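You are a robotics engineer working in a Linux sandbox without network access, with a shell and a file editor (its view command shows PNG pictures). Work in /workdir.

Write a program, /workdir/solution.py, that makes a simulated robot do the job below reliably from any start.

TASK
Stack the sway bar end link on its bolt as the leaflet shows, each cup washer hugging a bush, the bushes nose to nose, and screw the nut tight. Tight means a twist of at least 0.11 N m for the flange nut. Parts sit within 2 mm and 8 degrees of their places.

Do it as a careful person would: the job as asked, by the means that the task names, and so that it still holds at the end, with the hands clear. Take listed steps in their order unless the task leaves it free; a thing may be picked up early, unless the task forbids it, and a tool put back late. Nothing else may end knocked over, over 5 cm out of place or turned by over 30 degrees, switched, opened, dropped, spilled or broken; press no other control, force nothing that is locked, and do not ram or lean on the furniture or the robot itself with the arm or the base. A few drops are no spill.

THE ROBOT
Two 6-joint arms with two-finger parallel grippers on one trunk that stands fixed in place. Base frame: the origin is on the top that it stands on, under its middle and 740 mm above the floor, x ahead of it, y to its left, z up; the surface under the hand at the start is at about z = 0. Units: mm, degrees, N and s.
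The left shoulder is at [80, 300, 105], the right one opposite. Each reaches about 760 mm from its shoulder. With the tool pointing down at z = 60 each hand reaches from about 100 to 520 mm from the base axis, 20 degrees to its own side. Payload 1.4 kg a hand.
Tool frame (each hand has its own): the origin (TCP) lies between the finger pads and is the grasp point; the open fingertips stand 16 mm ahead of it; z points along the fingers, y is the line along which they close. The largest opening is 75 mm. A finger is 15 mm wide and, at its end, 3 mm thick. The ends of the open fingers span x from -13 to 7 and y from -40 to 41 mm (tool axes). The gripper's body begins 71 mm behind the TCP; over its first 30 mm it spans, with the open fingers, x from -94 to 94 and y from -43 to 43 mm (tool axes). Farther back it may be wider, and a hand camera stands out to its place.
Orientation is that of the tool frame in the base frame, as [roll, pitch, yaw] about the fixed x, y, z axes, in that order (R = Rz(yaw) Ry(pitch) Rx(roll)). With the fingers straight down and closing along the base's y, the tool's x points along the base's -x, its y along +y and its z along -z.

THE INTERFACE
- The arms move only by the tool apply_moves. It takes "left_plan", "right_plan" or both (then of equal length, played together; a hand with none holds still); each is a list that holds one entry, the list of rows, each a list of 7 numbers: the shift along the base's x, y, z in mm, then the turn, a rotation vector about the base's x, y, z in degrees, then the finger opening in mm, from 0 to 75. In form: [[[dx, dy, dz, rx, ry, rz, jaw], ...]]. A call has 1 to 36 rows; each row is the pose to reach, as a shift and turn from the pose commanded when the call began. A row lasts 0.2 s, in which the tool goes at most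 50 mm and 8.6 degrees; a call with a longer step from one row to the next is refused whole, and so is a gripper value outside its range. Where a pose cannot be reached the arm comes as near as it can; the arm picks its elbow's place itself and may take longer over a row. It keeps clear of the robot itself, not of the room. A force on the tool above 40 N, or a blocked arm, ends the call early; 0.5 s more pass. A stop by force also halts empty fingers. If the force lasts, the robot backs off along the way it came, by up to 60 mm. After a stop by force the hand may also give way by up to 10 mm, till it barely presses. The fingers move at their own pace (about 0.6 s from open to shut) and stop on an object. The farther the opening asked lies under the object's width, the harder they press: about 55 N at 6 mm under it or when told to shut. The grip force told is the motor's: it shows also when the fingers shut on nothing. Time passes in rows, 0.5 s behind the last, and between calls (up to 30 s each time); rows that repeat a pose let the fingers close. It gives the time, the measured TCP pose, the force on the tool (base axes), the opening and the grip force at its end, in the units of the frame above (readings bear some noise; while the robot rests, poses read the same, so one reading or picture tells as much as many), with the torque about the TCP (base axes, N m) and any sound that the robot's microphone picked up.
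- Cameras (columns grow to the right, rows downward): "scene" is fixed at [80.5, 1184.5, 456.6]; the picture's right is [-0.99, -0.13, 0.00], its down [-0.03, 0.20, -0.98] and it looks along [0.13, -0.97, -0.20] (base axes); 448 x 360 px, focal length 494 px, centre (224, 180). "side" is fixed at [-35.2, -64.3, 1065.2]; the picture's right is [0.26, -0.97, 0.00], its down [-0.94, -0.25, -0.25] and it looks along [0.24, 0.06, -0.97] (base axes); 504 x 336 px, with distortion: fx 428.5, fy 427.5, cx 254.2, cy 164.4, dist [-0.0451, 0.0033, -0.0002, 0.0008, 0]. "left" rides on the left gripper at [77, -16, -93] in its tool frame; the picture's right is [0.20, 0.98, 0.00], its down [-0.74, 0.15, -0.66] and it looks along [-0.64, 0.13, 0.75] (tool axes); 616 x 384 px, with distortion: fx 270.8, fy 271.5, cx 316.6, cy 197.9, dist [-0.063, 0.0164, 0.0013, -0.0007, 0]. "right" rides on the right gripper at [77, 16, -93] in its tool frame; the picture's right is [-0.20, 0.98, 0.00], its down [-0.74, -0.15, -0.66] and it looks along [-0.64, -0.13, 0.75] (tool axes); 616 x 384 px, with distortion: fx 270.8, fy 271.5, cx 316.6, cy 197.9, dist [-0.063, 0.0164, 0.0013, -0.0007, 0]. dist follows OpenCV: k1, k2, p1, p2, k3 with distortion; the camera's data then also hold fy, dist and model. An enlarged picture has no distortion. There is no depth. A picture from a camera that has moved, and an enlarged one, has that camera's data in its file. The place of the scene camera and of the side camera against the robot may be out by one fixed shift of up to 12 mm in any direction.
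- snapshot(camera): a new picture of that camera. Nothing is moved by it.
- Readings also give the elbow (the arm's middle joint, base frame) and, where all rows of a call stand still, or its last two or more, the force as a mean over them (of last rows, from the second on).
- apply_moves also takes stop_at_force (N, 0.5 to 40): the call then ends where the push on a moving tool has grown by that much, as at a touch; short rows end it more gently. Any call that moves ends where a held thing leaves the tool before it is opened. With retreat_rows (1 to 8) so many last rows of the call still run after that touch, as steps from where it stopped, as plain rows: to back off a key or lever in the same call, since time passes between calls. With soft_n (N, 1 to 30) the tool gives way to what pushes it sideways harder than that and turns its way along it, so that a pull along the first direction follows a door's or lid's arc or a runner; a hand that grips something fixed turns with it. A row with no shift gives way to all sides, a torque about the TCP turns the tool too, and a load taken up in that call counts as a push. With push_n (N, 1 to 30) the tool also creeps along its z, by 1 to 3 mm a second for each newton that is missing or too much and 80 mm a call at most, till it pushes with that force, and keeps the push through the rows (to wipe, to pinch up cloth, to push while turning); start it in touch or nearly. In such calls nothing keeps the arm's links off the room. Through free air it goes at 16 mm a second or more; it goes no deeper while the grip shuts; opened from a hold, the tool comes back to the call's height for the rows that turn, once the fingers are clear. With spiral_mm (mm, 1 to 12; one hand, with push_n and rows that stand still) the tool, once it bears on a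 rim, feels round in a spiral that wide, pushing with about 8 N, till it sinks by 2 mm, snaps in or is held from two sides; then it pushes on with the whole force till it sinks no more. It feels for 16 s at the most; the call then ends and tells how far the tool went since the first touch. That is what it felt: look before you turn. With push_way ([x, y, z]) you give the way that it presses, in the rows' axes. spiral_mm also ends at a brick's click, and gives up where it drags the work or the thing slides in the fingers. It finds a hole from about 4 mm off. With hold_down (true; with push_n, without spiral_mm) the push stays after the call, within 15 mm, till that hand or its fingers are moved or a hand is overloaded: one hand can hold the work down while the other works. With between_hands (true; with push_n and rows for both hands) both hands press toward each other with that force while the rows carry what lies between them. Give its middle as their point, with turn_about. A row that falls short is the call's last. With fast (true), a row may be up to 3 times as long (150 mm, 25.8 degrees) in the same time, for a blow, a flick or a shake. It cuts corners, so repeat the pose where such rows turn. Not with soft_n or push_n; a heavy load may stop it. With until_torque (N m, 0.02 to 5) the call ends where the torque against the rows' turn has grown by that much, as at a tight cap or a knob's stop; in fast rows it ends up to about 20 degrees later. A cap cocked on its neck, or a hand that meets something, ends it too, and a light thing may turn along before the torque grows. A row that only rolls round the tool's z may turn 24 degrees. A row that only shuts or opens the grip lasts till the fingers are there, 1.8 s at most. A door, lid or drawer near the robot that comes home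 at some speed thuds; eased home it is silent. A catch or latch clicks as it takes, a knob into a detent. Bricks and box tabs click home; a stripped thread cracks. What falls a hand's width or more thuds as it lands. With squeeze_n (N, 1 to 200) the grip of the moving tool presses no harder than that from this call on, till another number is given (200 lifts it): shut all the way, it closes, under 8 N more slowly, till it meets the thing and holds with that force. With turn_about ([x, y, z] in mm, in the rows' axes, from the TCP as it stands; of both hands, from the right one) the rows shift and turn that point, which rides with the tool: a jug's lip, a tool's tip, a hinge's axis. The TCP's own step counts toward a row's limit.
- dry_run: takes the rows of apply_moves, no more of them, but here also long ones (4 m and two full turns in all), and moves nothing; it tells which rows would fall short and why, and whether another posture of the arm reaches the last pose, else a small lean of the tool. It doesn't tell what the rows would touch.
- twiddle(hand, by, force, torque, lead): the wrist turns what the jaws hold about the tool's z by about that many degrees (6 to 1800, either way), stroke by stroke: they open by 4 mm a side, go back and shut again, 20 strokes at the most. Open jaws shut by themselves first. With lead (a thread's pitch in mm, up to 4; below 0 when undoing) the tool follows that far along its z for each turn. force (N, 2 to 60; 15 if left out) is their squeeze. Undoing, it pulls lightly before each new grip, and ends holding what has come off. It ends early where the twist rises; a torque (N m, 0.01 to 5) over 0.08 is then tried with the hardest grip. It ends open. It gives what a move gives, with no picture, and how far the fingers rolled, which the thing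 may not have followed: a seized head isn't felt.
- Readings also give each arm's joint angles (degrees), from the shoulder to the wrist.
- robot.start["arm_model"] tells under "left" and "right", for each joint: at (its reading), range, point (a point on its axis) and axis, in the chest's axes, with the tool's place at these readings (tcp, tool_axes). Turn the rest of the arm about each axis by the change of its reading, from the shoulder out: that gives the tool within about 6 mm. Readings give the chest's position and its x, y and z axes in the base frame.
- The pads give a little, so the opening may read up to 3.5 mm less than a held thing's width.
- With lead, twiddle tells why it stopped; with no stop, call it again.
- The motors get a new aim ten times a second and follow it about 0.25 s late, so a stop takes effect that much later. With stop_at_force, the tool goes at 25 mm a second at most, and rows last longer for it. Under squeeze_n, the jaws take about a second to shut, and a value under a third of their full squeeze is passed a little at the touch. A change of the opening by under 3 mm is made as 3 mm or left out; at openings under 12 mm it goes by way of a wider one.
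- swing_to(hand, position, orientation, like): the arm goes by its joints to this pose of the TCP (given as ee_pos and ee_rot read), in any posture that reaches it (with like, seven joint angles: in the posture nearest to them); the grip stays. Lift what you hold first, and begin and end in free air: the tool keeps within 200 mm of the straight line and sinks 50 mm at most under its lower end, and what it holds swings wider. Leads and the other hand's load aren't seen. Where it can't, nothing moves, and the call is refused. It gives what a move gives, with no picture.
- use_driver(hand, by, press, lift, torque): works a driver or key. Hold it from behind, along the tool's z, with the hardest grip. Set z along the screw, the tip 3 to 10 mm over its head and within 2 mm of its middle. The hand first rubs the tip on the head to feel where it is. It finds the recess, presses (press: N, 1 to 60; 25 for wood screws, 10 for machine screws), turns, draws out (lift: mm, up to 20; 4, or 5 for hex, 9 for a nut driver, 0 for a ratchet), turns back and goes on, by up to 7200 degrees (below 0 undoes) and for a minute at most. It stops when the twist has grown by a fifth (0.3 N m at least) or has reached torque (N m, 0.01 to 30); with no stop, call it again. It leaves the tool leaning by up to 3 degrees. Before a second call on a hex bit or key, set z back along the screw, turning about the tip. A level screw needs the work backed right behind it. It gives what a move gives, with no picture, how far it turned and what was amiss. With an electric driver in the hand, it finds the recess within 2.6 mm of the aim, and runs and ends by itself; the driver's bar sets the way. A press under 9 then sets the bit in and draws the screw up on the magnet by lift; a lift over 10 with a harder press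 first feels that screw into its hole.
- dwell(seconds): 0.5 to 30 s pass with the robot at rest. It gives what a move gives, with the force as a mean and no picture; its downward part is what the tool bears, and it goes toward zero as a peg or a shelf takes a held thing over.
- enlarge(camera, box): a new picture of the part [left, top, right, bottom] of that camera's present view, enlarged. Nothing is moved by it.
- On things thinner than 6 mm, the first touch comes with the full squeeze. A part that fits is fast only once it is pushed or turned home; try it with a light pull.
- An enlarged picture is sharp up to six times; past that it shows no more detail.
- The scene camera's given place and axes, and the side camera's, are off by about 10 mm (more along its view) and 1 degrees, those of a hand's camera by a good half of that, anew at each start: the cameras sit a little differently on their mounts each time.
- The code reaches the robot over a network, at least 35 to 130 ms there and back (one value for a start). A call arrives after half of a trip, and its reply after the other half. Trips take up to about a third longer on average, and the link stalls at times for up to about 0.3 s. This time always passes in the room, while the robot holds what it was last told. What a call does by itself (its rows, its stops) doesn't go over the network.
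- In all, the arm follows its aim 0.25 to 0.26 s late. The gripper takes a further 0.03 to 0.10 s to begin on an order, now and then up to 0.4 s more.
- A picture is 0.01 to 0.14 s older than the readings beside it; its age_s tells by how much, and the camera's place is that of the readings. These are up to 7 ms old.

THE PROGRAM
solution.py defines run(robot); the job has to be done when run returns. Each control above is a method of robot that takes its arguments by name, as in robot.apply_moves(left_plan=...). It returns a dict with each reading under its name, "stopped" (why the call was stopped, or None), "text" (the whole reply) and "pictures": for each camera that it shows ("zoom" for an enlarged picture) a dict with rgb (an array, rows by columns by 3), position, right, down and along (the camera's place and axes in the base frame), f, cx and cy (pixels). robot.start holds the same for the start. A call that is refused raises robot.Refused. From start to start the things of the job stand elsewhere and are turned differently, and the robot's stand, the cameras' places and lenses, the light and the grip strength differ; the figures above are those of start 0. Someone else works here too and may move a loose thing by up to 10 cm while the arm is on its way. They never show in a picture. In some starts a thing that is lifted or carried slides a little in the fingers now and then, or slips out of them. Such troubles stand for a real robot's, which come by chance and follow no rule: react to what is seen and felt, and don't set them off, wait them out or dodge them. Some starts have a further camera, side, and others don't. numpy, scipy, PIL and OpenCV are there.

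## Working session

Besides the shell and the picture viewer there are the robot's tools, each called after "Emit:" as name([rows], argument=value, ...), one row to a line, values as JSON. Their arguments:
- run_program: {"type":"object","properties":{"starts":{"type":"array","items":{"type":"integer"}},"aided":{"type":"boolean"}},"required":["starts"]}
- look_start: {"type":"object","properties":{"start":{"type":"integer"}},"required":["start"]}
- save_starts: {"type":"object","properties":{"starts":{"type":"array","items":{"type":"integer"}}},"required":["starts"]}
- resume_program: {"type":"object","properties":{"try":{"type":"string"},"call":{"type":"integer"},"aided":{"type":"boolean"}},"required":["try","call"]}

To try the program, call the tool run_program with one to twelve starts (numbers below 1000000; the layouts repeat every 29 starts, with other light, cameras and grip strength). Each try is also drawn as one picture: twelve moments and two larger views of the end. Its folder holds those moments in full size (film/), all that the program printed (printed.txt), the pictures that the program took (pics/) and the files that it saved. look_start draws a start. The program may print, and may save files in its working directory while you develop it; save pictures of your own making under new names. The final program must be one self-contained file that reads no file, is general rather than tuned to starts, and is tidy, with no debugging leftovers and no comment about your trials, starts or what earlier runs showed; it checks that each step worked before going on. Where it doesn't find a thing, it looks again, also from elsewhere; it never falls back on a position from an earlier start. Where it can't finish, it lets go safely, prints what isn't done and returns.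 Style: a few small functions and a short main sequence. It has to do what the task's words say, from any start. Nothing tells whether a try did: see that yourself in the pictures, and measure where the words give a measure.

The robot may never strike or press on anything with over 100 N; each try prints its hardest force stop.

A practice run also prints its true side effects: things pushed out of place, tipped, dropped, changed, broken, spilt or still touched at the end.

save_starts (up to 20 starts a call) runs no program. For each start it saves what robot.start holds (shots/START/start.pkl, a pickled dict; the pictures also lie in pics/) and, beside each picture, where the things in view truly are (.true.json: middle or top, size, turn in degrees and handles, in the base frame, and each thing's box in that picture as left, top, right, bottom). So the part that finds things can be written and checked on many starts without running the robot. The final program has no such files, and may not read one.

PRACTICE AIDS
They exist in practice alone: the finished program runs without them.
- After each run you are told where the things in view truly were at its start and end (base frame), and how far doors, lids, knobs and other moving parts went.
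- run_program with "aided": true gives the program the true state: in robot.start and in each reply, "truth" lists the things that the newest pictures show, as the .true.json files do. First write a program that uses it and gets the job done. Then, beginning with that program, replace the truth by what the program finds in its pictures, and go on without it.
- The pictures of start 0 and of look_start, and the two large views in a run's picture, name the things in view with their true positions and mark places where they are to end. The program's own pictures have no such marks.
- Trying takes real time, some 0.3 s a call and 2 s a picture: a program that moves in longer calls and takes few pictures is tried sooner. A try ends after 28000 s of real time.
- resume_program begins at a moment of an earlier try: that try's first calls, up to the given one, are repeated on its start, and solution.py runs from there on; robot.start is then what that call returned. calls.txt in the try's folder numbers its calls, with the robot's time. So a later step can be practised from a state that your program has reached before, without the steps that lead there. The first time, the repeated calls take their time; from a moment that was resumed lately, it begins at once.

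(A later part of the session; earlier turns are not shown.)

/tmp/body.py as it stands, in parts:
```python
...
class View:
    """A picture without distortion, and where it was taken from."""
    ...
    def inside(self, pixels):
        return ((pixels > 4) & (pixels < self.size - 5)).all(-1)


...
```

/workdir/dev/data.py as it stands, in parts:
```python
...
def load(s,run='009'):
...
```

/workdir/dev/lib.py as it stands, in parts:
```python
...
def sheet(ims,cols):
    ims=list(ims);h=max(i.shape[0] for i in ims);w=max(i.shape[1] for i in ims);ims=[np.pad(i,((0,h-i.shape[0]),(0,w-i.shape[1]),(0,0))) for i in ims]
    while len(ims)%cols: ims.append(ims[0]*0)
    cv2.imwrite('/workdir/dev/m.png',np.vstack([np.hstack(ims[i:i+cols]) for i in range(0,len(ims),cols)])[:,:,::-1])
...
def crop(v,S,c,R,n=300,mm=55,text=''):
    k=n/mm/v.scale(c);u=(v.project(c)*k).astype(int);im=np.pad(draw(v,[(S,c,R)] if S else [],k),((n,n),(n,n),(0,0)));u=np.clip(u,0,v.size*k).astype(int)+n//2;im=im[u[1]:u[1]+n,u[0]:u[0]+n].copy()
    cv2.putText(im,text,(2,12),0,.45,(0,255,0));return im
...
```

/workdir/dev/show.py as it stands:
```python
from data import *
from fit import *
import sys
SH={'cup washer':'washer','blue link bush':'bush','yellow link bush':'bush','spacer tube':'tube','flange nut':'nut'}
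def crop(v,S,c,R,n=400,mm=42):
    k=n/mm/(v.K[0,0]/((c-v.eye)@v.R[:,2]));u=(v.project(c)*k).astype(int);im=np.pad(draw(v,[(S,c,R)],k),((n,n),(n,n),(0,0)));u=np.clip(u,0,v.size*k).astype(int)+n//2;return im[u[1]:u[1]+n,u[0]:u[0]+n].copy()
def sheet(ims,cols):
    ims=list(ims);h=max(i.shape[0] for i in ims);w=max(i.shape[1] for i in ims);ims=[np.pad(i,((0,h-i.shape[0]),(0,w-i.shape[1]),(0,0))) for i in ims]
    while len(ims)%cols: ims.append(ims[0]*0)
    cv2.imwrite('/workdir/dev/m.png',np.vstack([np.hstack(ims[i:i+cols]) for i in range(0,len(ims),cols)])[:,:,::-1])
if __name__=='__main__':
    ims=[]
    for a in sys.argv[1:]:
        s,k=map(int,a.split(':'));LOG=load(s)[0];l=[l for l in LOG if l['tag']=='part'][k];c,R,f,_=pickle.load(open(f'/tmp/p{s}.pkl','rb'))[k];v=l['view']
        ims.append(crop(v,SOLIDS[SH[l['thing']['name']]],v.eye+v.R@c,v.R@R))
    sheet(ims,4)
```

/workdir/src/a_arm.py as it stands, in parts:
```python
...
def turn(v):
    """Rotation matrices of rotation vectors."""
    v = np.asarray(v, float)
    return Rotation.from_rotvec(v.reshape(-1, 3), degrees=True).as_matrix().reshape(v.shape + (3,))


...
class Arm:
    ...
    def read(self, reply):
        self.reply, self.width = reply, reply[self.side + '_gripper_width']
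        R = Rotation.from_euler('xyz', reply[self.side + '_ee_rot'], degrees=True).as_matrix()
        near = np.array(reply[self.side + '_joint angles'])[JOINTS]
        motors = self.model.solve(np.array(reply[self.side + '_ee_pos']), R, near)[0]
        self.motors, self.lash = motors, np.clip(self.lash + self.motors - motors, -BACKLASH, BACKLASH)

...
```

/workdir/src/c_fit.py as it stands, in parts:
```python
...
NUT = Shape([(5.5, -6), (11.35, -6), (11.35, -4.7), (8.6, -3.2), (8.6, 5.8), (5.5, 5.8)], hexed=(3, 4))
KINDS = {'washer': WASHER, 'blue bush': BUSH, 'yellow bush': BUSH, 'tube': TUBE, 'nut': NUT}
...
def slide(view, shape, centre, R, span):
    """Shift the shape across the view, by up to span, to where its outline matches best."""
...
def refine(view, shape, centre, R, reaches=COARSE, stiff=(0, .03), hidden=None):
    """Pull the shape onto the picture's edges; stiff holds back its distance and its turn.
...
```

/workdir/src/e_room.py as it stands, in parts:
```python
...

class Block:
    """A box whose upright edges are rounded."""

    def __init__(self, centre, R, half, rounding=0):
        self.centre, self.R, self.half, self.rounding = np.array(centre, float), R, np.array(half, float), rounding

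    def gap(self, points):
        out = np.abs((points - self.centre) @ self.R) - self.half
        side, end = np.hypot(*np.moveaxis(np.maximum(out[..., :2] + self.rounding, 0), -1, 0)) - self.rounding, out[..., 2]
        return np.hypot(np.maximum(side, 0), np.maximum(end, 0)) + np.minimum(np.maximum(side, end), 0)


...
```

```bash
cd /workdir; cat runs/011_start3/log.txt; cat runs/011_start10/log.txt
```

```text
[62 9] calibrated 6766 0.16 [ 0.12 -0.02  0.07 -0.48  0.11 -0.37  0.57  0.02  0.38 -0.11 -0.09 -0.04] 
 [[ 0.53  0.9   0.23  0.26  2.22  1.44  0.   -0.38 -0.09 -0.33 -1.17  0.33 -1.59 -2.2  -0.01 -0.09 -0.02 -0.26 -3.6   1.73  0.62 -0.14 -0.5  -0.01]
 [ 0.4   1.32  0.04  1.56  0.89  3.54  0.   -0.19 -0.15 -0.32 -1.14 -0.27 -6.31 -5.35  8.35  0.21  0.    0.26  3.57 -1.73 -0.62  0.12 -0.7   0.01]]
[62 15] map [300. -28. 188.] [array([300., -28.,   0.]), array([196.,  74.,   0.]), array([196.,  74.,   0.])] 8 48
[62 15] look [ 338. -250.   20.] right 0.48
[63 15] travel right [  8.62  -7.13 107.71  65.18  75.83  -7.72] 0 40.72 45.09
[65 16] find yellow bush [ 340.56 -253.02   13.  ] [ 0.01  0.01 -1.  ] 0.52
[65 16] look [ 324. -372.   20.] right 0.36
[66 16] travel right [  4.03  -3.22 109.66  66.68  79.24  -9.2 ] 0 45.09 45.37
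[68 17] find yellow bush [ 322.35 -379.55    7.01] [ 0.02 -0.    1.  ] 0.82
[68 17] look [192. 142.  20.] left 0.53
[69 17] travel left [ 26.74  -3.21 115.85  77.01  75.82 -20.24] 0 41.81 46.54
[71 17] find washer [190.98 143.17  28.2 ] [ 0.02 -0.    1.  ] 0.84
[71 18] look [172.  84.  20.] left 0.39
[72 18] travel left [ 30.85  -0.89 109.28  70.03  70.52 -17.47] 0 46.54 46.6
[74 18] find washer [168.65  87.78  24.54] [-0.02 -0.   -1.  ] 0.75
[74 18] look [222.  62.  20.] left 0.36
[75 18] travel left [ 25.2    5.14 106.53  65.25  68.21 -15.99] 0 46.6 46.36
[77 19] find washer [219.46  64.9   26.4 ] [ 0.01 -0.    1.  ] 0.75
[77 19] look [246. 116.  20.] left 0.23
[78 20] find washer [243.41 119.29  23.13] [-0.   -0.03 -1.  ] 0.76
[78 20] look [386. -44.  20.] right 0.51
[79 20] travel right [13.64 17.03 94.48 60.14 70.04 11.39] 0 45.37 42.95
[81 20] find blue bush [386.69 -48.71   6.63] [0.02 0.01 1.  ] 0.75
[81 21] look [ 284. -264.   20.] right 0.4
[82 21] travel right [22.52  9.95 96.68 69.73 78.94 21.42] 0 42.95 44.53
[84 21] find None
[84 21] look [372.  10.  18.] right 0.41
[85 21] travel right [29.4  17.38 89.2  64.44 88.4  28.08] 0 44.53 42.82
[87 22] find tube [366.66   5.2   19.77] [-0.03 -0.01 -1.  ] 0.6
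[87 23] look [368. 352.   8.] left 0.45
[88 23] travel left [ 10.93   8.3  109.21  60.2   81.88  -8.57] 0 46.36 43.28
[90 24] find None
[90 24] look [276. -30.  18.] right 0.52
[91 24] travel right [ 30.6    3.99 105.45  70.51  80.41  30.18] 0 42.82 45.24
[93 25] find None
[93 25] look [210. -26.   8.] right 0.37
[94 25] travel right [ 34.45   5.27 112.39  74.61  77.48  30.34] 0 45.24 45.12
[96 27] find None
[96 27] look [286. -64.   8.] right 0.39
[97 27] travel right [ 25.48   6.4  104.64  67.45  71.08  24.11] 0 45.12 45.02
[99 28] find None
[99 28] look [276.   4.   8.] right 0.5
[100 28] travel right [ 27.68  11.19 113.7   66.61  66.9   32.88] 0 45.02 43.37
[102 29] find None
[102 30] look [324. -60.   8.] right 0.39
[103 30] travel right [ 25.67   4.5  109.26  61.13  69.    38.52] 0 43.37 35.08
[105 31] find None
[105 31] look [316.  26.  18.] left 0.47
[106 31] travel left [22.15 19.17 93.65 66.91 73.33  2.44] 0 43.28 43.57
[108 32] find None
[108 32] look [322.   4.   8.] left 0.19
[109 34] find None
[109 34] look [268.  24.   8.] left 0.33
[110 34] travel left [25.56 19.77 93.62 69.14 73.94  1.4 ] 0 43.57 43.38
[112 35] find tube [269.1   10.49  19.4 ] [ 0.04  0.83 -0.55] 0.55
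[112 35] look [ 472. -236.   18.] right 0.48
[113 35] travel right [  8.71   5.08 101.88  45.04  83.34  23.81] 0 35.08 45.17
[115 36] find nut [ 469.36 -225.72   15.31] [0.7  0.05 0.71] 0.52
[115 37] look [332. -80.   8.] right 0.43
[116 37] travel right [ 14.66  -1.1  112.19  55.63  71.56  25.48] 0 45.17 45.43
[118 38] find None
[118 38] look [ 336. -272.    8.] right 0.41
[119 38] travel right [  6.75  -3.17 114.98  63.91  79.19  20.19] 0 45.43 45.38
[121 39] find None
[121 40] look [ 468. -142.   18.] right 0.46
[122 40] travel right [ 7.69 10.22 99.78 49.88 73.71 32.6 ] 0 45.38 44.49
[124 41] find nut [ 466.45 -150.8    15.43] [0.73 0.04 0.68] 0.62
[124 41] look [196. 120.  18.] left 0.59
[125 41] travel left [ 48.78  -3.82 113.14  76.35  86.28  29.57] 0 43.38 46.49
[127 41] find None
[127 41] look [ 270. -204.    8.] right 0.5
[128 41] travel right [ 25.75  -6.25 109.69  56.77  86.87  50.7 ] 0 44.49 45.17
[130 41] find None
[130 42] look [ 262. -294.    8.] right 0.39
[131 42] travel right [ 19.11  -5.63 115.84  51.36  94.95  50.  ] 0 45.17 45.22
[133 42] find None
[133 42] look [ 324. -196.    8.] right 0.32
[134 42] find None
[134 43] look [ 474. -274.    8.] right 0.41
[135 43] travel right [  8.87   1.18 108.22  40.86 100.38  55.96] 0 45.22 45.4
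[137 43] find None
[154 44] plan washer 1 left -0.63 [190.98 143.17  28.2 ] [ 62.16 -10.18 133.42  58.78 116.5   93.57] 47.3 -53.53 30.0
[154 44] stand by [  5.75  -9.37 109.    71.02  52.67   6.97] 0.82
[155 44] travel right [  5.75  -9.37 109.    71.02  52.67   6.97] 0 45.4 44.81
[158 44] travel left [ 67.36 -11.03 125.89  69.98 116.06  99.46] 0 46.49 24.55
[160 45] before washer [191.53 140.52  26.29] [ 0.02 -0.    1.  ] 0
[160 45] TROUBLE the washer is not where it was
[161 45] plan blue bush 1 right -0.65 [386.69 -48.71   6.63] [ 38.22  17.35 110.7   21.34  91.74   2.17] 42 49.17 30.0
[161 45] stand by [ 52.29 -30.67 118.97  53.97 107.55  62.34] 0.67
[162 45] travel left [ 52.29 -30.67 118.97  53.97 107.55  62.34] 0 24.55 39.4
[165 46] travel right [ 38.52  10.66 110.7   28.04  91.88   2.44] 0 44.81 10.29
[167 46] before blue bush [386.14 -48.47   6.11] [0.02 0.01 1.  ] 0
[167 46] TROUBLE the blue bush is not where it was
[172 46] plan washer -1 left 1.54 [168.65  87.78  24.54] [ 72.65  -6.94 132.81  47.84 115.83  77.61] 47.3 -53.53 30.0
[172 47] stand by [ 27.75 -32.1  112.91  60.66  37.74 -46.83] 0.86
[173 47] travel right [ 27.75 -32.1  112.91  60.66  37.74 -46.83] 1 10.29 37.66
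[177 47] travel left [ 77.38  -9.47 126.49  59.23 116.13  82.97] 0 39.4 2.34
[179 47] before washer [167.76  86.08  22.61] [-0.02 -0.   -1.  ] 0
[179 47] TROUBLE the washer is not where it was
[180 48] plan tube 1 right -0.45 [366.66   5.2   19.77] [ 39.6   25.01  94.42  38.6   66.23 -47.46] 30 49.17 30.0
[180 48] stand by [ 58.17 -35.4  126.62  41.6  114.37  58.61] 0.59
[181 48] travel left [ 58.17 -35.4  126.62  41.6  114.37  58.61] 0 2.34 37.07
[183 48] TROUBLE no free way for the right arm
[184 49] plan yellow bush -1 right 0.17 [ 340.56 -253.02   13.  ] [ -0.83   1.81 127.55  41.75  59.31 -81.55] 42 49.17 30.0
[184 49] stand by [ 58.17 -35.4  126.62  41.6  114.37  58.61] 0.03
[186 49] travel right [ -5.15  -1.25 122.13  52.71  58.96 -86.52] 0 37.66 21.38
[188 49] before yellow bush [ 337.81 -250.52   15.86] [ 0.01  0.01 -1.  ] 0
[188 49] TROUBLE the yellow bush is not where it was
[189 50] plan nut 1 right 2.66 [ 469.36 -225.72   15.31] [ 11.44  16.22 109.98  21.78  93.85   3.61] 31 94.17 75.0
[189 50] stand by [ 64.43 -30.11 118.81  33.2  109.55  52.33] 0.41
[190 50] travel left [ 64.43 -30.11 118.81  33.2  109.55  52.33] 0 37.07 39.38
[193 50] travel right [ 11.99   9.6  109.96  28.46  94.12   4.09] 1 18.98 28.16
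[196 50] before nut [ 466.32 -217.05   11.21] [0.7  0.05 0.71] 0
[196 50] TROUBLE the nut is not where it was
[62 9] calibrated 6672 0.18 [-0.08 -0.11 -0.08 -0.43  0.91 -0.76  0.05 -0.31 -0.13 -0.16  0.05 -0.13] 
 [[ 0.31  0.91 -0.41  2.7   1.2   1.75  0.   -0.46 -0.17 -0.29 -1.04 -0.46  8.29  1.43 -0.57 -0.15  0.13  0.51  2.21  0.3  -0.03 -0.17 -0.47 -0.01]
 [ 0.39  0.62  0.83  0.89  1.    0.49  0.   -0.38  0.06 -0.38 -1.02 -0.32  3.26  1.32  5.54  0.37  0.33  0.06 -2.21 -0.3   0.03  0.17 -0.73  0.01]]
[62 15] map [294. -30. 188.] [array([294., -30.,   0.]), array([ 302., -302.,    0.]), array([ 302., -302.,    0.])] 8 41
[62 16] look [ 320. -366.   20.] right 0.47
[63 16] travel right [ -9.1   -8.29 111.08  67.01 102.74  13.54] 0 41.19 45.61
[65 16] find yellow bush [ 319.01 -366.58   19.68] [-0.03  0.01 -1.  ] 0.83
[65 16] look [ 208. -156.   20.] right 0.5
[66 16] travel right [ 10.14 -27.86 130.    73.91  87.39  19.08] 0 45.61 40.01
[68 17] find blue bush [ 205.79 -159.45    9.14] [ 0.01 -0.    1.  ] 0.82
[68 17] look [284. 116.  20.] left 0.5
[69 17] travel left [ 19.07  -6.86 112.37  63.66  93.83  14.72] 0 41.26 45.71
[71 17] find None
[71 18] look [240. 148.  20.] left 0.36
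[72 18] travel left [ 18.53 -12.09 117.41  68.07  88.66   9.11] 0 45.71 44.95
[74 18] find None
[74 18] look [366. -26.  20.] left 0.55
[75 18] travel left [40.51 10.7  93.76 50.02 98.75 26.15] 0 44.95 41.42
[77 19] find yellow bush [368.85 -27.68   7.34] [ 0.02 -0.01  1.  ] 0.79
[77 19] look [ 264. -356.   20.] right 0.41
[78 19] travel right [  1.16 -21.59 127.98  66.61  98.39  12.73] 0 40.01 42.44
[80 19] find blue bush [ 264.   -356.73   20.28] [-0.02  0.01 -1.  ] 0.79
[80 20] look [320. 162.  20.] left 0.41
[81 20] travel left [41.52  3.87 98.65 60.19 97.44 16.63] 0 41.42 45.88
[83 20] find None
[83 20] look [274. 198.  20.] left 0.39
[84 20] travel left [ 40.72   3.03 100.92  65.38  89.63  15.33] 0 45.88 45.94
[86 21] find None
[86 21] look [196. -94.   8.] right 0.49
[87 21] travel right [ 14.23 -11.94 130.    63.76  80.29   9.23] 0 42.44 39.01
[89 22] find nut [195.93 -91.96   3.17] [ 0.   -0.01  1.  ] 0.59
[89 22] look [408.  -6.  23.] left 0.47
[90 22] travel left [36.07 19.3  85.57 50.26 83.19  8.15] 0 45.94 42.94
[92 23] find tube [407.66  -6.69  19.86] [ 0.04 -0.02  1.  ] 0.59
[92 23] look [282. -72.   8.] right 0.48
[93 23] travel right [ 31.26 -13.87 119.29  49.36  86.44  17.55] 0 39.01 44.61
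[95 25] find nut [269.7  -83.5    9.87] [0.01 0.89 0.46] 0.53
[95 25] look [324. -66.   8.] right 0.35
[96 25] travel right [ 28.05  -9.21 117.08  44.72  87.55  13.76] 0 44.61 45.48
[98 26] find None
[98 26] look [266.   4.  18.] left 0.46
[99 26] travel left [31.31 12.78 99.37 65.   83.09 15.59] 0 42.94 44.65
[101 27] find None
[101 27] look [278.   4.  18.] left 0.04
[102 28] find None
[102 29] look [254.  30.   8.] left 0.06
[103 30] find None
[103 30] look [270. -32.  18.] right 0.41
[104 30] travel right [ 28.19 -10.28 118.29  51.5   82.83  24.1 ] 0 45.48 45.31
[106 31] find None
[106 31] look [310.   4.  18.] left 0.13
[107 33] find None
[107 33] look [324.  24.   8.] left 0.37
[108 33] travel left [ 24.99  19.21 100.33  65.43  77.74  19.15] 0 44.65 37.25
[110 34] find None
[110 34] look [ 274. -294.    8.] right 0.39
[111 34] travel right [ 24.88 -11.83 118.92  53.63  89.46  22.59] 0 45.31 45.04
[113 34] find None
[113 34] look [ 322. -388.    8.] right 0.92
[114 34] travel right [-29.57 -11.81 115.52  62.41  66.93 -36.92] 0 45.04 45.01
[116 35] find nut [ 320.72 -402.65    7.2 ] [-0.18 -0.97 -0.16] 0.52
[116 36] look [478.   8.  18.] left 0.54
[117 36] travel left [28.45 25.16 77.33 42.01 70.8  10.2 ] 0 37.25 40.87
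[119 37] find tube [496.85   9.73  13.56] [ 0.03  0.98 -0.17] 0.56
[119 37] look [ 496. -138.    8.] right 0.77
[120 37] travel right [ 11.85  29.72  68.7   56.95  71.35 -68.78] 0 45.01 36.41
[122 38] find None
[122 39] look [ 198. -176.    8.] right 0.64
[123 39] travel right [ 25.68  23.73  88.97  84.    75.73 -54.47] 0 36.41 39.71
[125 40] find None
[125 40] look [ 254. -376.    8.] right 0.62
[126 40] travel right [ -6.28  18.2   93.29  78.47  97.24 -81.71] 0 39.71 43.56
[128 41] find None
[128 41] look [ 492. -106.   18.] right 0.56
[129 41] travel right [ 19.17  21.9   78.05  52.94  74.21 -67.98] 0 43.56 40.69
[131 43] find None
[131 43] look [ 326. -310.    8.] right 0.54
[132 43] travel right [ -1.72   5.44 100.7   75.63  83.33 -59.95] 0 40.69 45.95
[134 43] find None
[134 43] look [ 342. -396.    8.] right 0.36
[135 43] travel right [ -7.66   4.95 103.1   80.88  80.69 -59.31] 0 45.95 45.98
[137 44] find None
[137 45] TROUBLE no way to take the washer
[138 45] plan blue bush 1 left -0.72 [ 205.79 -159.45    9.14] [ 76.75  37.09  79.81  41.38 111.21  47.69] 42 -54.95 30.0
[138 46] stand by [  1.07 -26.59  91.56  80.75  62.04 -23.27] 1.48
[139 46] travel right [  1.07 -26.59  91.56  80.75  62.04 -23.27] 0 45.98 40.55
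[142 46] out of reach [array([52.97, 19.28, 68.38, 45.05, 79.12, 22.93])] [ 78.74  33.02  78.24  47.81 111.83  49.74]
[143 46] travel left [ 78.74  33.02  78.24  47.81 111.83  49.74] 1 40.87 25.16
[146 46] before blue bush [ 204.93 -159.73    8.  ] [ 0.01 -0.    1.  ] 0
[146 46] TROUBLE the blue bush is not where it was
[146 46] TROUBLE no way to take the washer
[157 47] plan tube 1 left -0.37 [407.66  -6.69  19.86] [43.36 28.5  90.5  32.48 99.02 18.21] 30 -54.95 30.0
[157 47] stand by [  1.07 -26.59  91.56  80.75  62.04 -23.27] 0.82
[159 47] out of reach [array([ 61.46,  24.51,  74.87,  41.32, 103.05,  32.64]), array([ 44.36, -25.  ,  90.  ,  59.18,  99.44,  19.13])] [44.36 23.11 90.18 38.36 99.44 19.13]
[160 47] out of reach [array([ 72.87,  27.21,  80.67,  33.86, 110.92,  34.83]), array([ 44.36, -25.  ,  90.  ,  59.18,  99.44,  19.13])] [44.36 23.11 90.18 38.36 99.44 19.13]
[161 47] out of reach [array([ 60.93,  21.18,  75.79,  42.93, 110.58,  48.82]), array([ 44.36, -25.  ,  90.  ,  59.18,  99.44,  19.13])] [44.36 23.11 90.18 38.36 99.44 19.13]
[162 47] out of reach [array([61.33, 17.4 , 79.25, 35.65, 95.37, 28.94]), array([ 44.36, -25.  ,  90.  ,  59.18,  99.44,  19.13])] [44.36 23.11 90.18 38.36 99.44 19.13]
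[163 47] travel left [44.36 23.11 90.18 38.36 99.44 19.13] 2 22.74 20.22
[167 48] before tube [407.46  -6.68  19.56] [ 0.04 -0.02  1.  ] 0
[167 48] TROUBLE the tube is not where it was
[168 48] plan yellow bush -1 right 2.58 [ 319.01 -366.58   19.68] [ -3.99   4.09 123.29  51.13 118.86  86.43] 42 48.84 30.0
[168 48] stand by [ 26.69 -13.51 103.41  57.45  75.4   27.88] 0.69
[169 48] travel left [ 26.69 -13.51 103.41  57.45  75.4   27.88] 0 20.22 44.67
[172 48] travel right [  0.23   2.22 116.89  61.83 118.71  91.29] 0 40.55 21.38
[174 48] before yellow bush [ 319.47 -366.3    19.09] [-0.03  0.01 -1.  ] 0
[174 48] TROUBLE the yellow bush is not where it was
[175 49] plan nut 1 left -0.49 [195.93 -91.96   3.17] [ 71.23  17.34 111.58  18.82  90.4    1.77] 31 -54.95 30.0
[175 49] stand by [ -7.63 -34.04 122.09  57.29  47.21   3.76] 1.51
[176 49] travel right [ -7.63 -34.04 122.09  57.29  47.21   3.76] 0 21.38 37.08
[179 49] travel left [ 71.42  10.5  111.82  25.44  90.49   1.93] 1 44.67 31.35
[182 49] before nut [196.02 -93.63   5.71] [ 0.   -0.01  1.  ] 0
[182 49] TROUBLE the nut is not where it was
```

```bash
cd /workdir; python - <<'E'
s=open('src/e_room.py').read()
s=s.replace("""        side, end = np.hypot(*np.moveaxis(np.maximum(out[..., :2] + self.rounding, 0), -1, 0)) - self.rounding, out[..., 2]
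        return np.hypot(np.maximum(side, 0), np.maximum(end, 0)) + np.minimum(np.maximum(side, end), 0)
""","""        return past(past(out[..., 0] + self.rounding, out[..., 1] + self.rounding) - self.rounding, out[..., 2])
""").replace("class Block:",'''def past(a, b):
    """The distance from a corner's region, given those from its two sides; negative inside."""
    return np.hypot(np.maximum(a, 0), np.maximum(b, 0)) + np.minimum(np.maximum(a, b), 0)


class Block:''')
open('src/e_room.py','w').write(s)
E
cat >> dev/lib.py <<'E'
def kept(run,*tags):
    out=[]
    for d in sorted(glob.glob(f'/workdir/runs/{run}')):
        if not os.path.exists(d+'/kept.pkl'): continue
        f=open(d+'/kept.pkl','rb')
        while 1:
            try: k=pickle.load(f)
            except EOFError: break
            if tags and k['tag'] not in tags: continue
            k['run']=os.path.basename(d);k['s']=int(d.split('start')[1].split('_')[0]);out.append(k)
    return out
def view_of(k):
    K=k['K'];v=View(dict(f=K[0,0],fy=K[1,1],cx=K[0,2]+.5,cy=K[1,2]+.5,rgb=cv2.imdecode(k['png'],1),position=k['eye'],right=k['R'][:,0],down=k['R'][:,1],along=k['R'][:,2]));v.colours-=k['tint'];return v
def show(k,n=250,mm=70):
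    v=view_of(k);p=k['part'];t=f"{k['s']}:{k['call']} {k['tag']}"
    return crop(v,KINDS[p[0]],p[1],p[2],n,mm,t+f' {p[0][:4]} {p[3]:.2f}') if p else crop(v,None,k.get('spot',k.get('tip')),0,n,mm,t)
E
cat > dev/sk.py <<'E'
from lib import *
K=kept(sys.argv[1],*sys.argv[2].split(','));calls=[int(x) for x in sys.argv[3:]]
K=[k for k in K if not calls or k['call'] in calls]
sheet([show(k,220) for k in K[:56]],8)
E
cd dev; python - <<'E'
from lib import *
K=[k for k in kept('011_*') if k['part'] or k['call']<92]
sheet([show(k,240) for k in K],8)
E
```

```text
(no output)
```

View /workdir/dev/m.png

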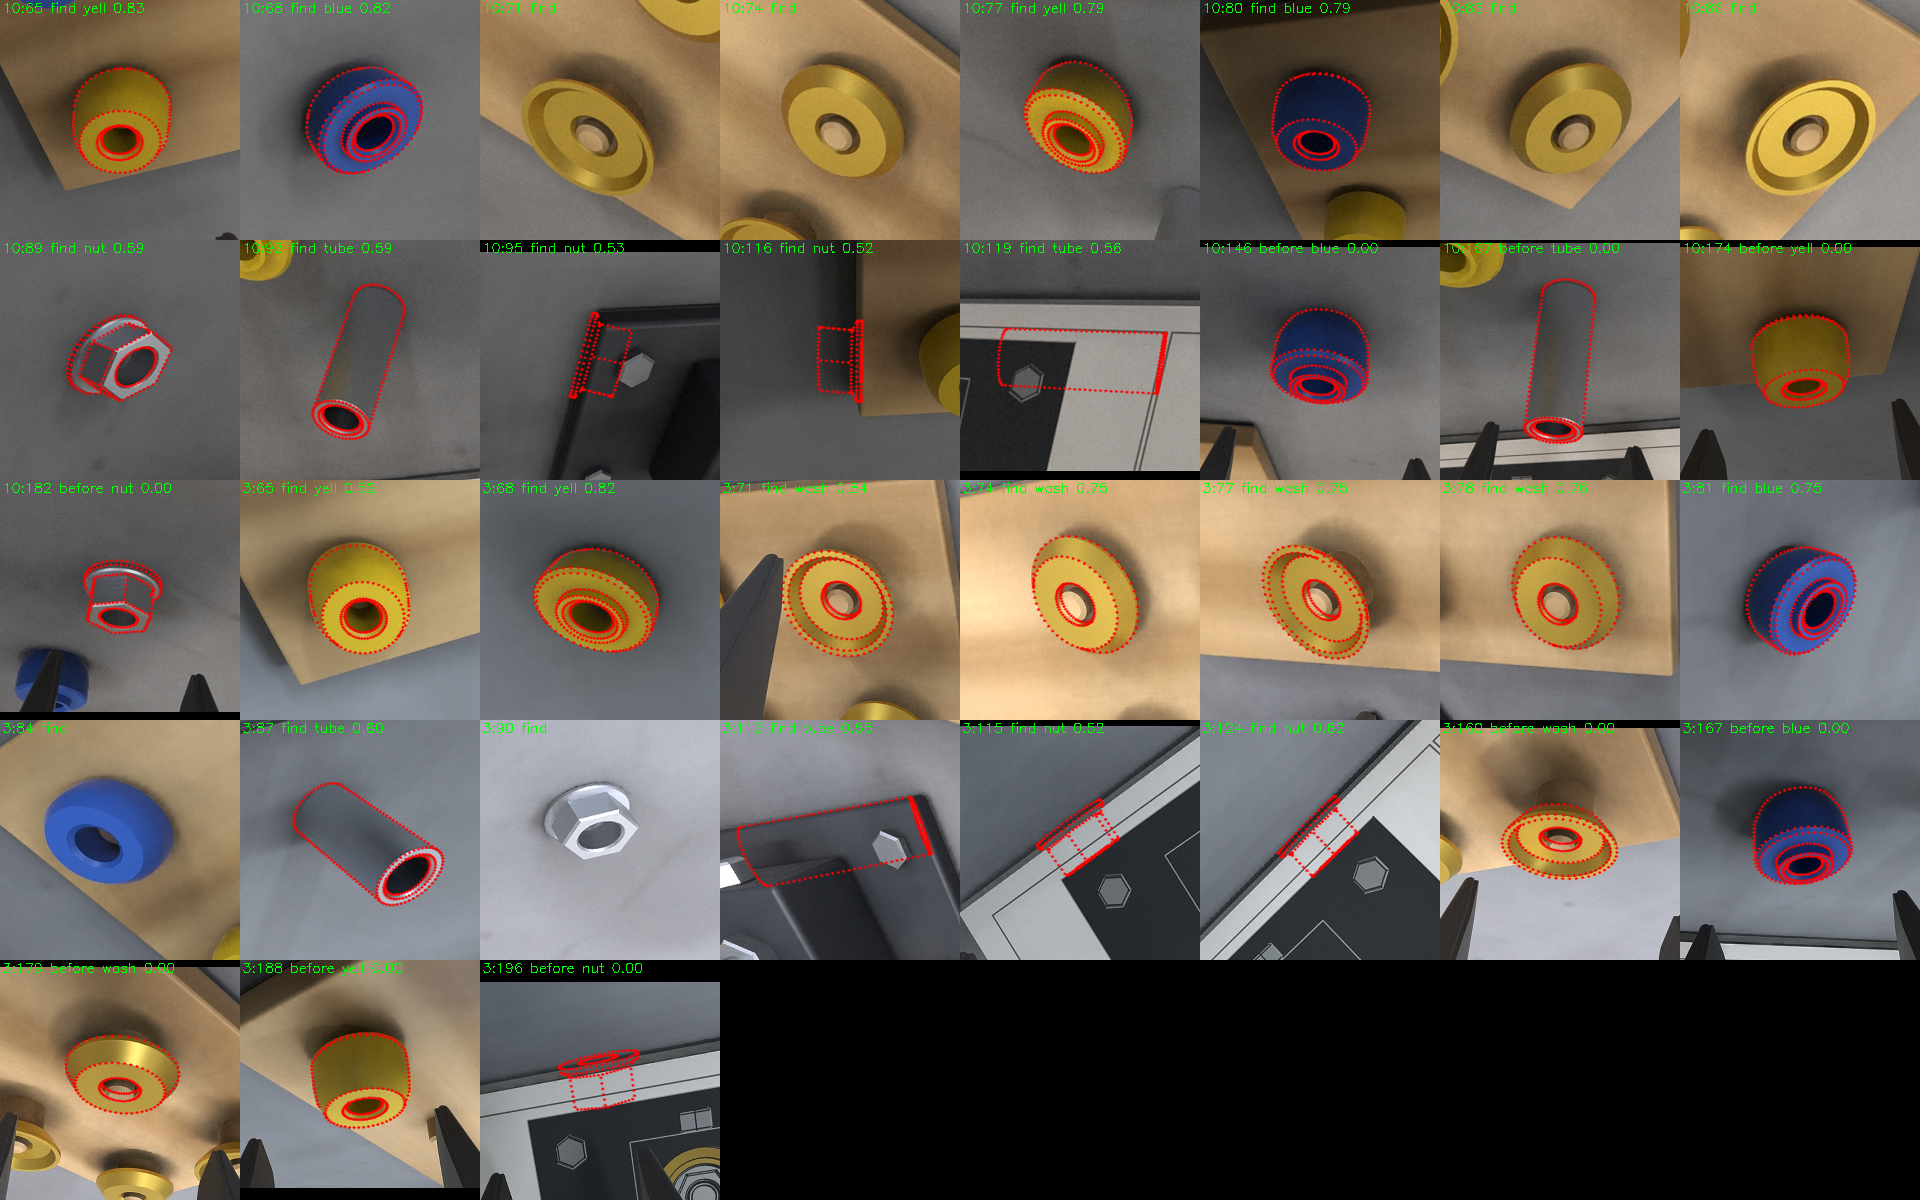

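```bash
cd /workdir/dev; cat dims2.py | head -40; python - <<'E'
from lib import *
ims=[]
for k in kept('011_*'):
    if (k['s'],k['call']) in ((10,89),(10,182),(3,90)):
        v=view_of(k);c=k['part'][1] if k['part'] else k['spot']
        best=max((refine(v,NUT,*slide(v,NUT,c,turn([0,0,a]),10)[1:]) for a in range(0,60,10)),key=first);print(best[:3])
        ims+=[crop(v,None,best[2],0,600,32),crop(v,NUT,best[2],best[3],600,32)]
sheet(ims[::2]+ims[1::2],3)
E
```

```text
from show import *
import fit
cv2.setNumThreads(1)
M={'washer':(lambda p:Solid([(p[0],p[7]),(p[1],p[7]),(16.75,p[2]),(16.75,p[3]),(p[4],p[3]),(p[5],p[6]),(p[0],p[6])]),[6,13,2.2,3,14.9,12.4,-.7,-3],[1,1,1,.3,1,1,1,.3]),
 'bush':(lambda p:Solid([(p[0],p[10]+p[1]),(p[0]+p[1],p[10]),(p[2],p[10]),(p[3],-5),(p[4],0),(14,p[5]),(p[6],p[7]),(p[8],p[7]),(p[9],p[11]),(p[0]+p[1],p[11]),(p[0],p[11]-p[1])]),[5.3,1.1,11.4,13,13.9,4.6,13,5.6,8.1,7.8,-9.5,9.5],[1]*10+[.3,.3]),
 'tube':(lambda p:Solid([(p[0],-p[2]+p[1]),(p[0]+p[1],-p[2]),(8,-p[2]),(8,p[2]),(p[0]+p[1],p[2]),(p[0],p[2]-p[1])]),[5.3,.9,22.5],[1,1,1]),
 'nut':(lambda p:Solid([(p[0],p[4]),(p[1],p[4]),(p[1],p[2]),(8.5,p[3]),(8.5,p[5]),(p[0]+p[6],p[5]),(p[0],p[5]-p[6])],hexed=(3,4)),[5.15,11.15,-4.2,-2.7,-6,6,.5],[1,1,1,1,.3,.3,1])}
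OBS={k:[] for k in M}
for s in STARTS:
    LOG=load(s)[0];L=[l for l in LOG if l['tag']=='part']
    for l,(c,R,f,tilt) in zip(L,pickle.load(open(f'/tmp/p{s}.pkl','rb'))):
        v=l['view'];u=v.project(v.eye+v.R@c)
        if abs(tilt-l['thing']['tilt'])<4 and f>.42 and (u>70).all() and (u<v.size-70).all(): OBS[SH[l['thing']['name']]].append([v,v.eye+v.R@c,v.R@R])
ims=[]
for key in sys.argv[1:]:
    f,p,sd=M[key];p=np.array(p,float);p0=p.copy();obs=OBS[key];n=len(p)
    for it,mm in enumerate((.7,.6,.5,.4,.4,.3,.3,.3,.25,.25,.25,.25)):
        S=f(p);SS=[f(p+1e-5*np.eye(n)[j]) for j in range(n)];H=np.diag(np.array(sd)**-2.)*.5;b=H@(p0-p);fr=[]
        for o in obs:
            v=o[0];a,t,o[1],o[2]=refine([v],S,o[1],o[2],(mm,mm));c,R=o[1:];fr.append(a/t)
            i,P,uv,nn,ln,rim=outline(v,S,c,R);k=v.K[0,0]/((c-v.eye)@v.R[:,2]);reach=max(1.2,mm*k);d,g=find_edges(v,uv,nn,reach)
            w=ln/k*g*g/(g*g+.05**2)/(1+(2*d/reach)**2)
            dP=np.concatenate([np.broadcast_to(np.eye(3)[:,None],(3,len(P),3)),np.radians(np.cross(np.eye(3)[:,None],P-c)),[(S2.points[i]-S.points[i])@R.T/1e-5 if len(S2.points)==len(S.points) else 0*P for S2 in SS]])
            J=((v.project(P+.01*dP)-uv)*nn).sum(2)*100/k;A=J*w@J.T;B=J*w@d/k;Ai=np.linalg.inv(A[:6,:6]+1e-4*np.eye(6))
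            H+=A[6:,6:]-A[6:,:6]@Ai@A[:6,6:];b+=B[6:]-A[6:,:6]@Ai@B[:6]
        p+=np.linalg.solve(H,b)
    print(key,len(obs),p,np.percentile(fr,[10,50,90]));print(f(p).profile.round(2).tolist())
    ims+=[crop(o[0],S,o[1],o[2]) for o in obs[1::max(1,len(obs)//4)][:4]]
sheet(ims,4)
(np.float64(75.55922178129497), np.float64(0.6603648321237771), array([197.33, -89.45,   0.35]))
(np.float64(41.886119151298786), np.float64(0.5649026686771127), array([198.06, -97.85,   3.19]))
(np.float64(72.64699200604215), np.float64(0.6694020021659641), array([369.91, 354.09,  -2.25]))
```

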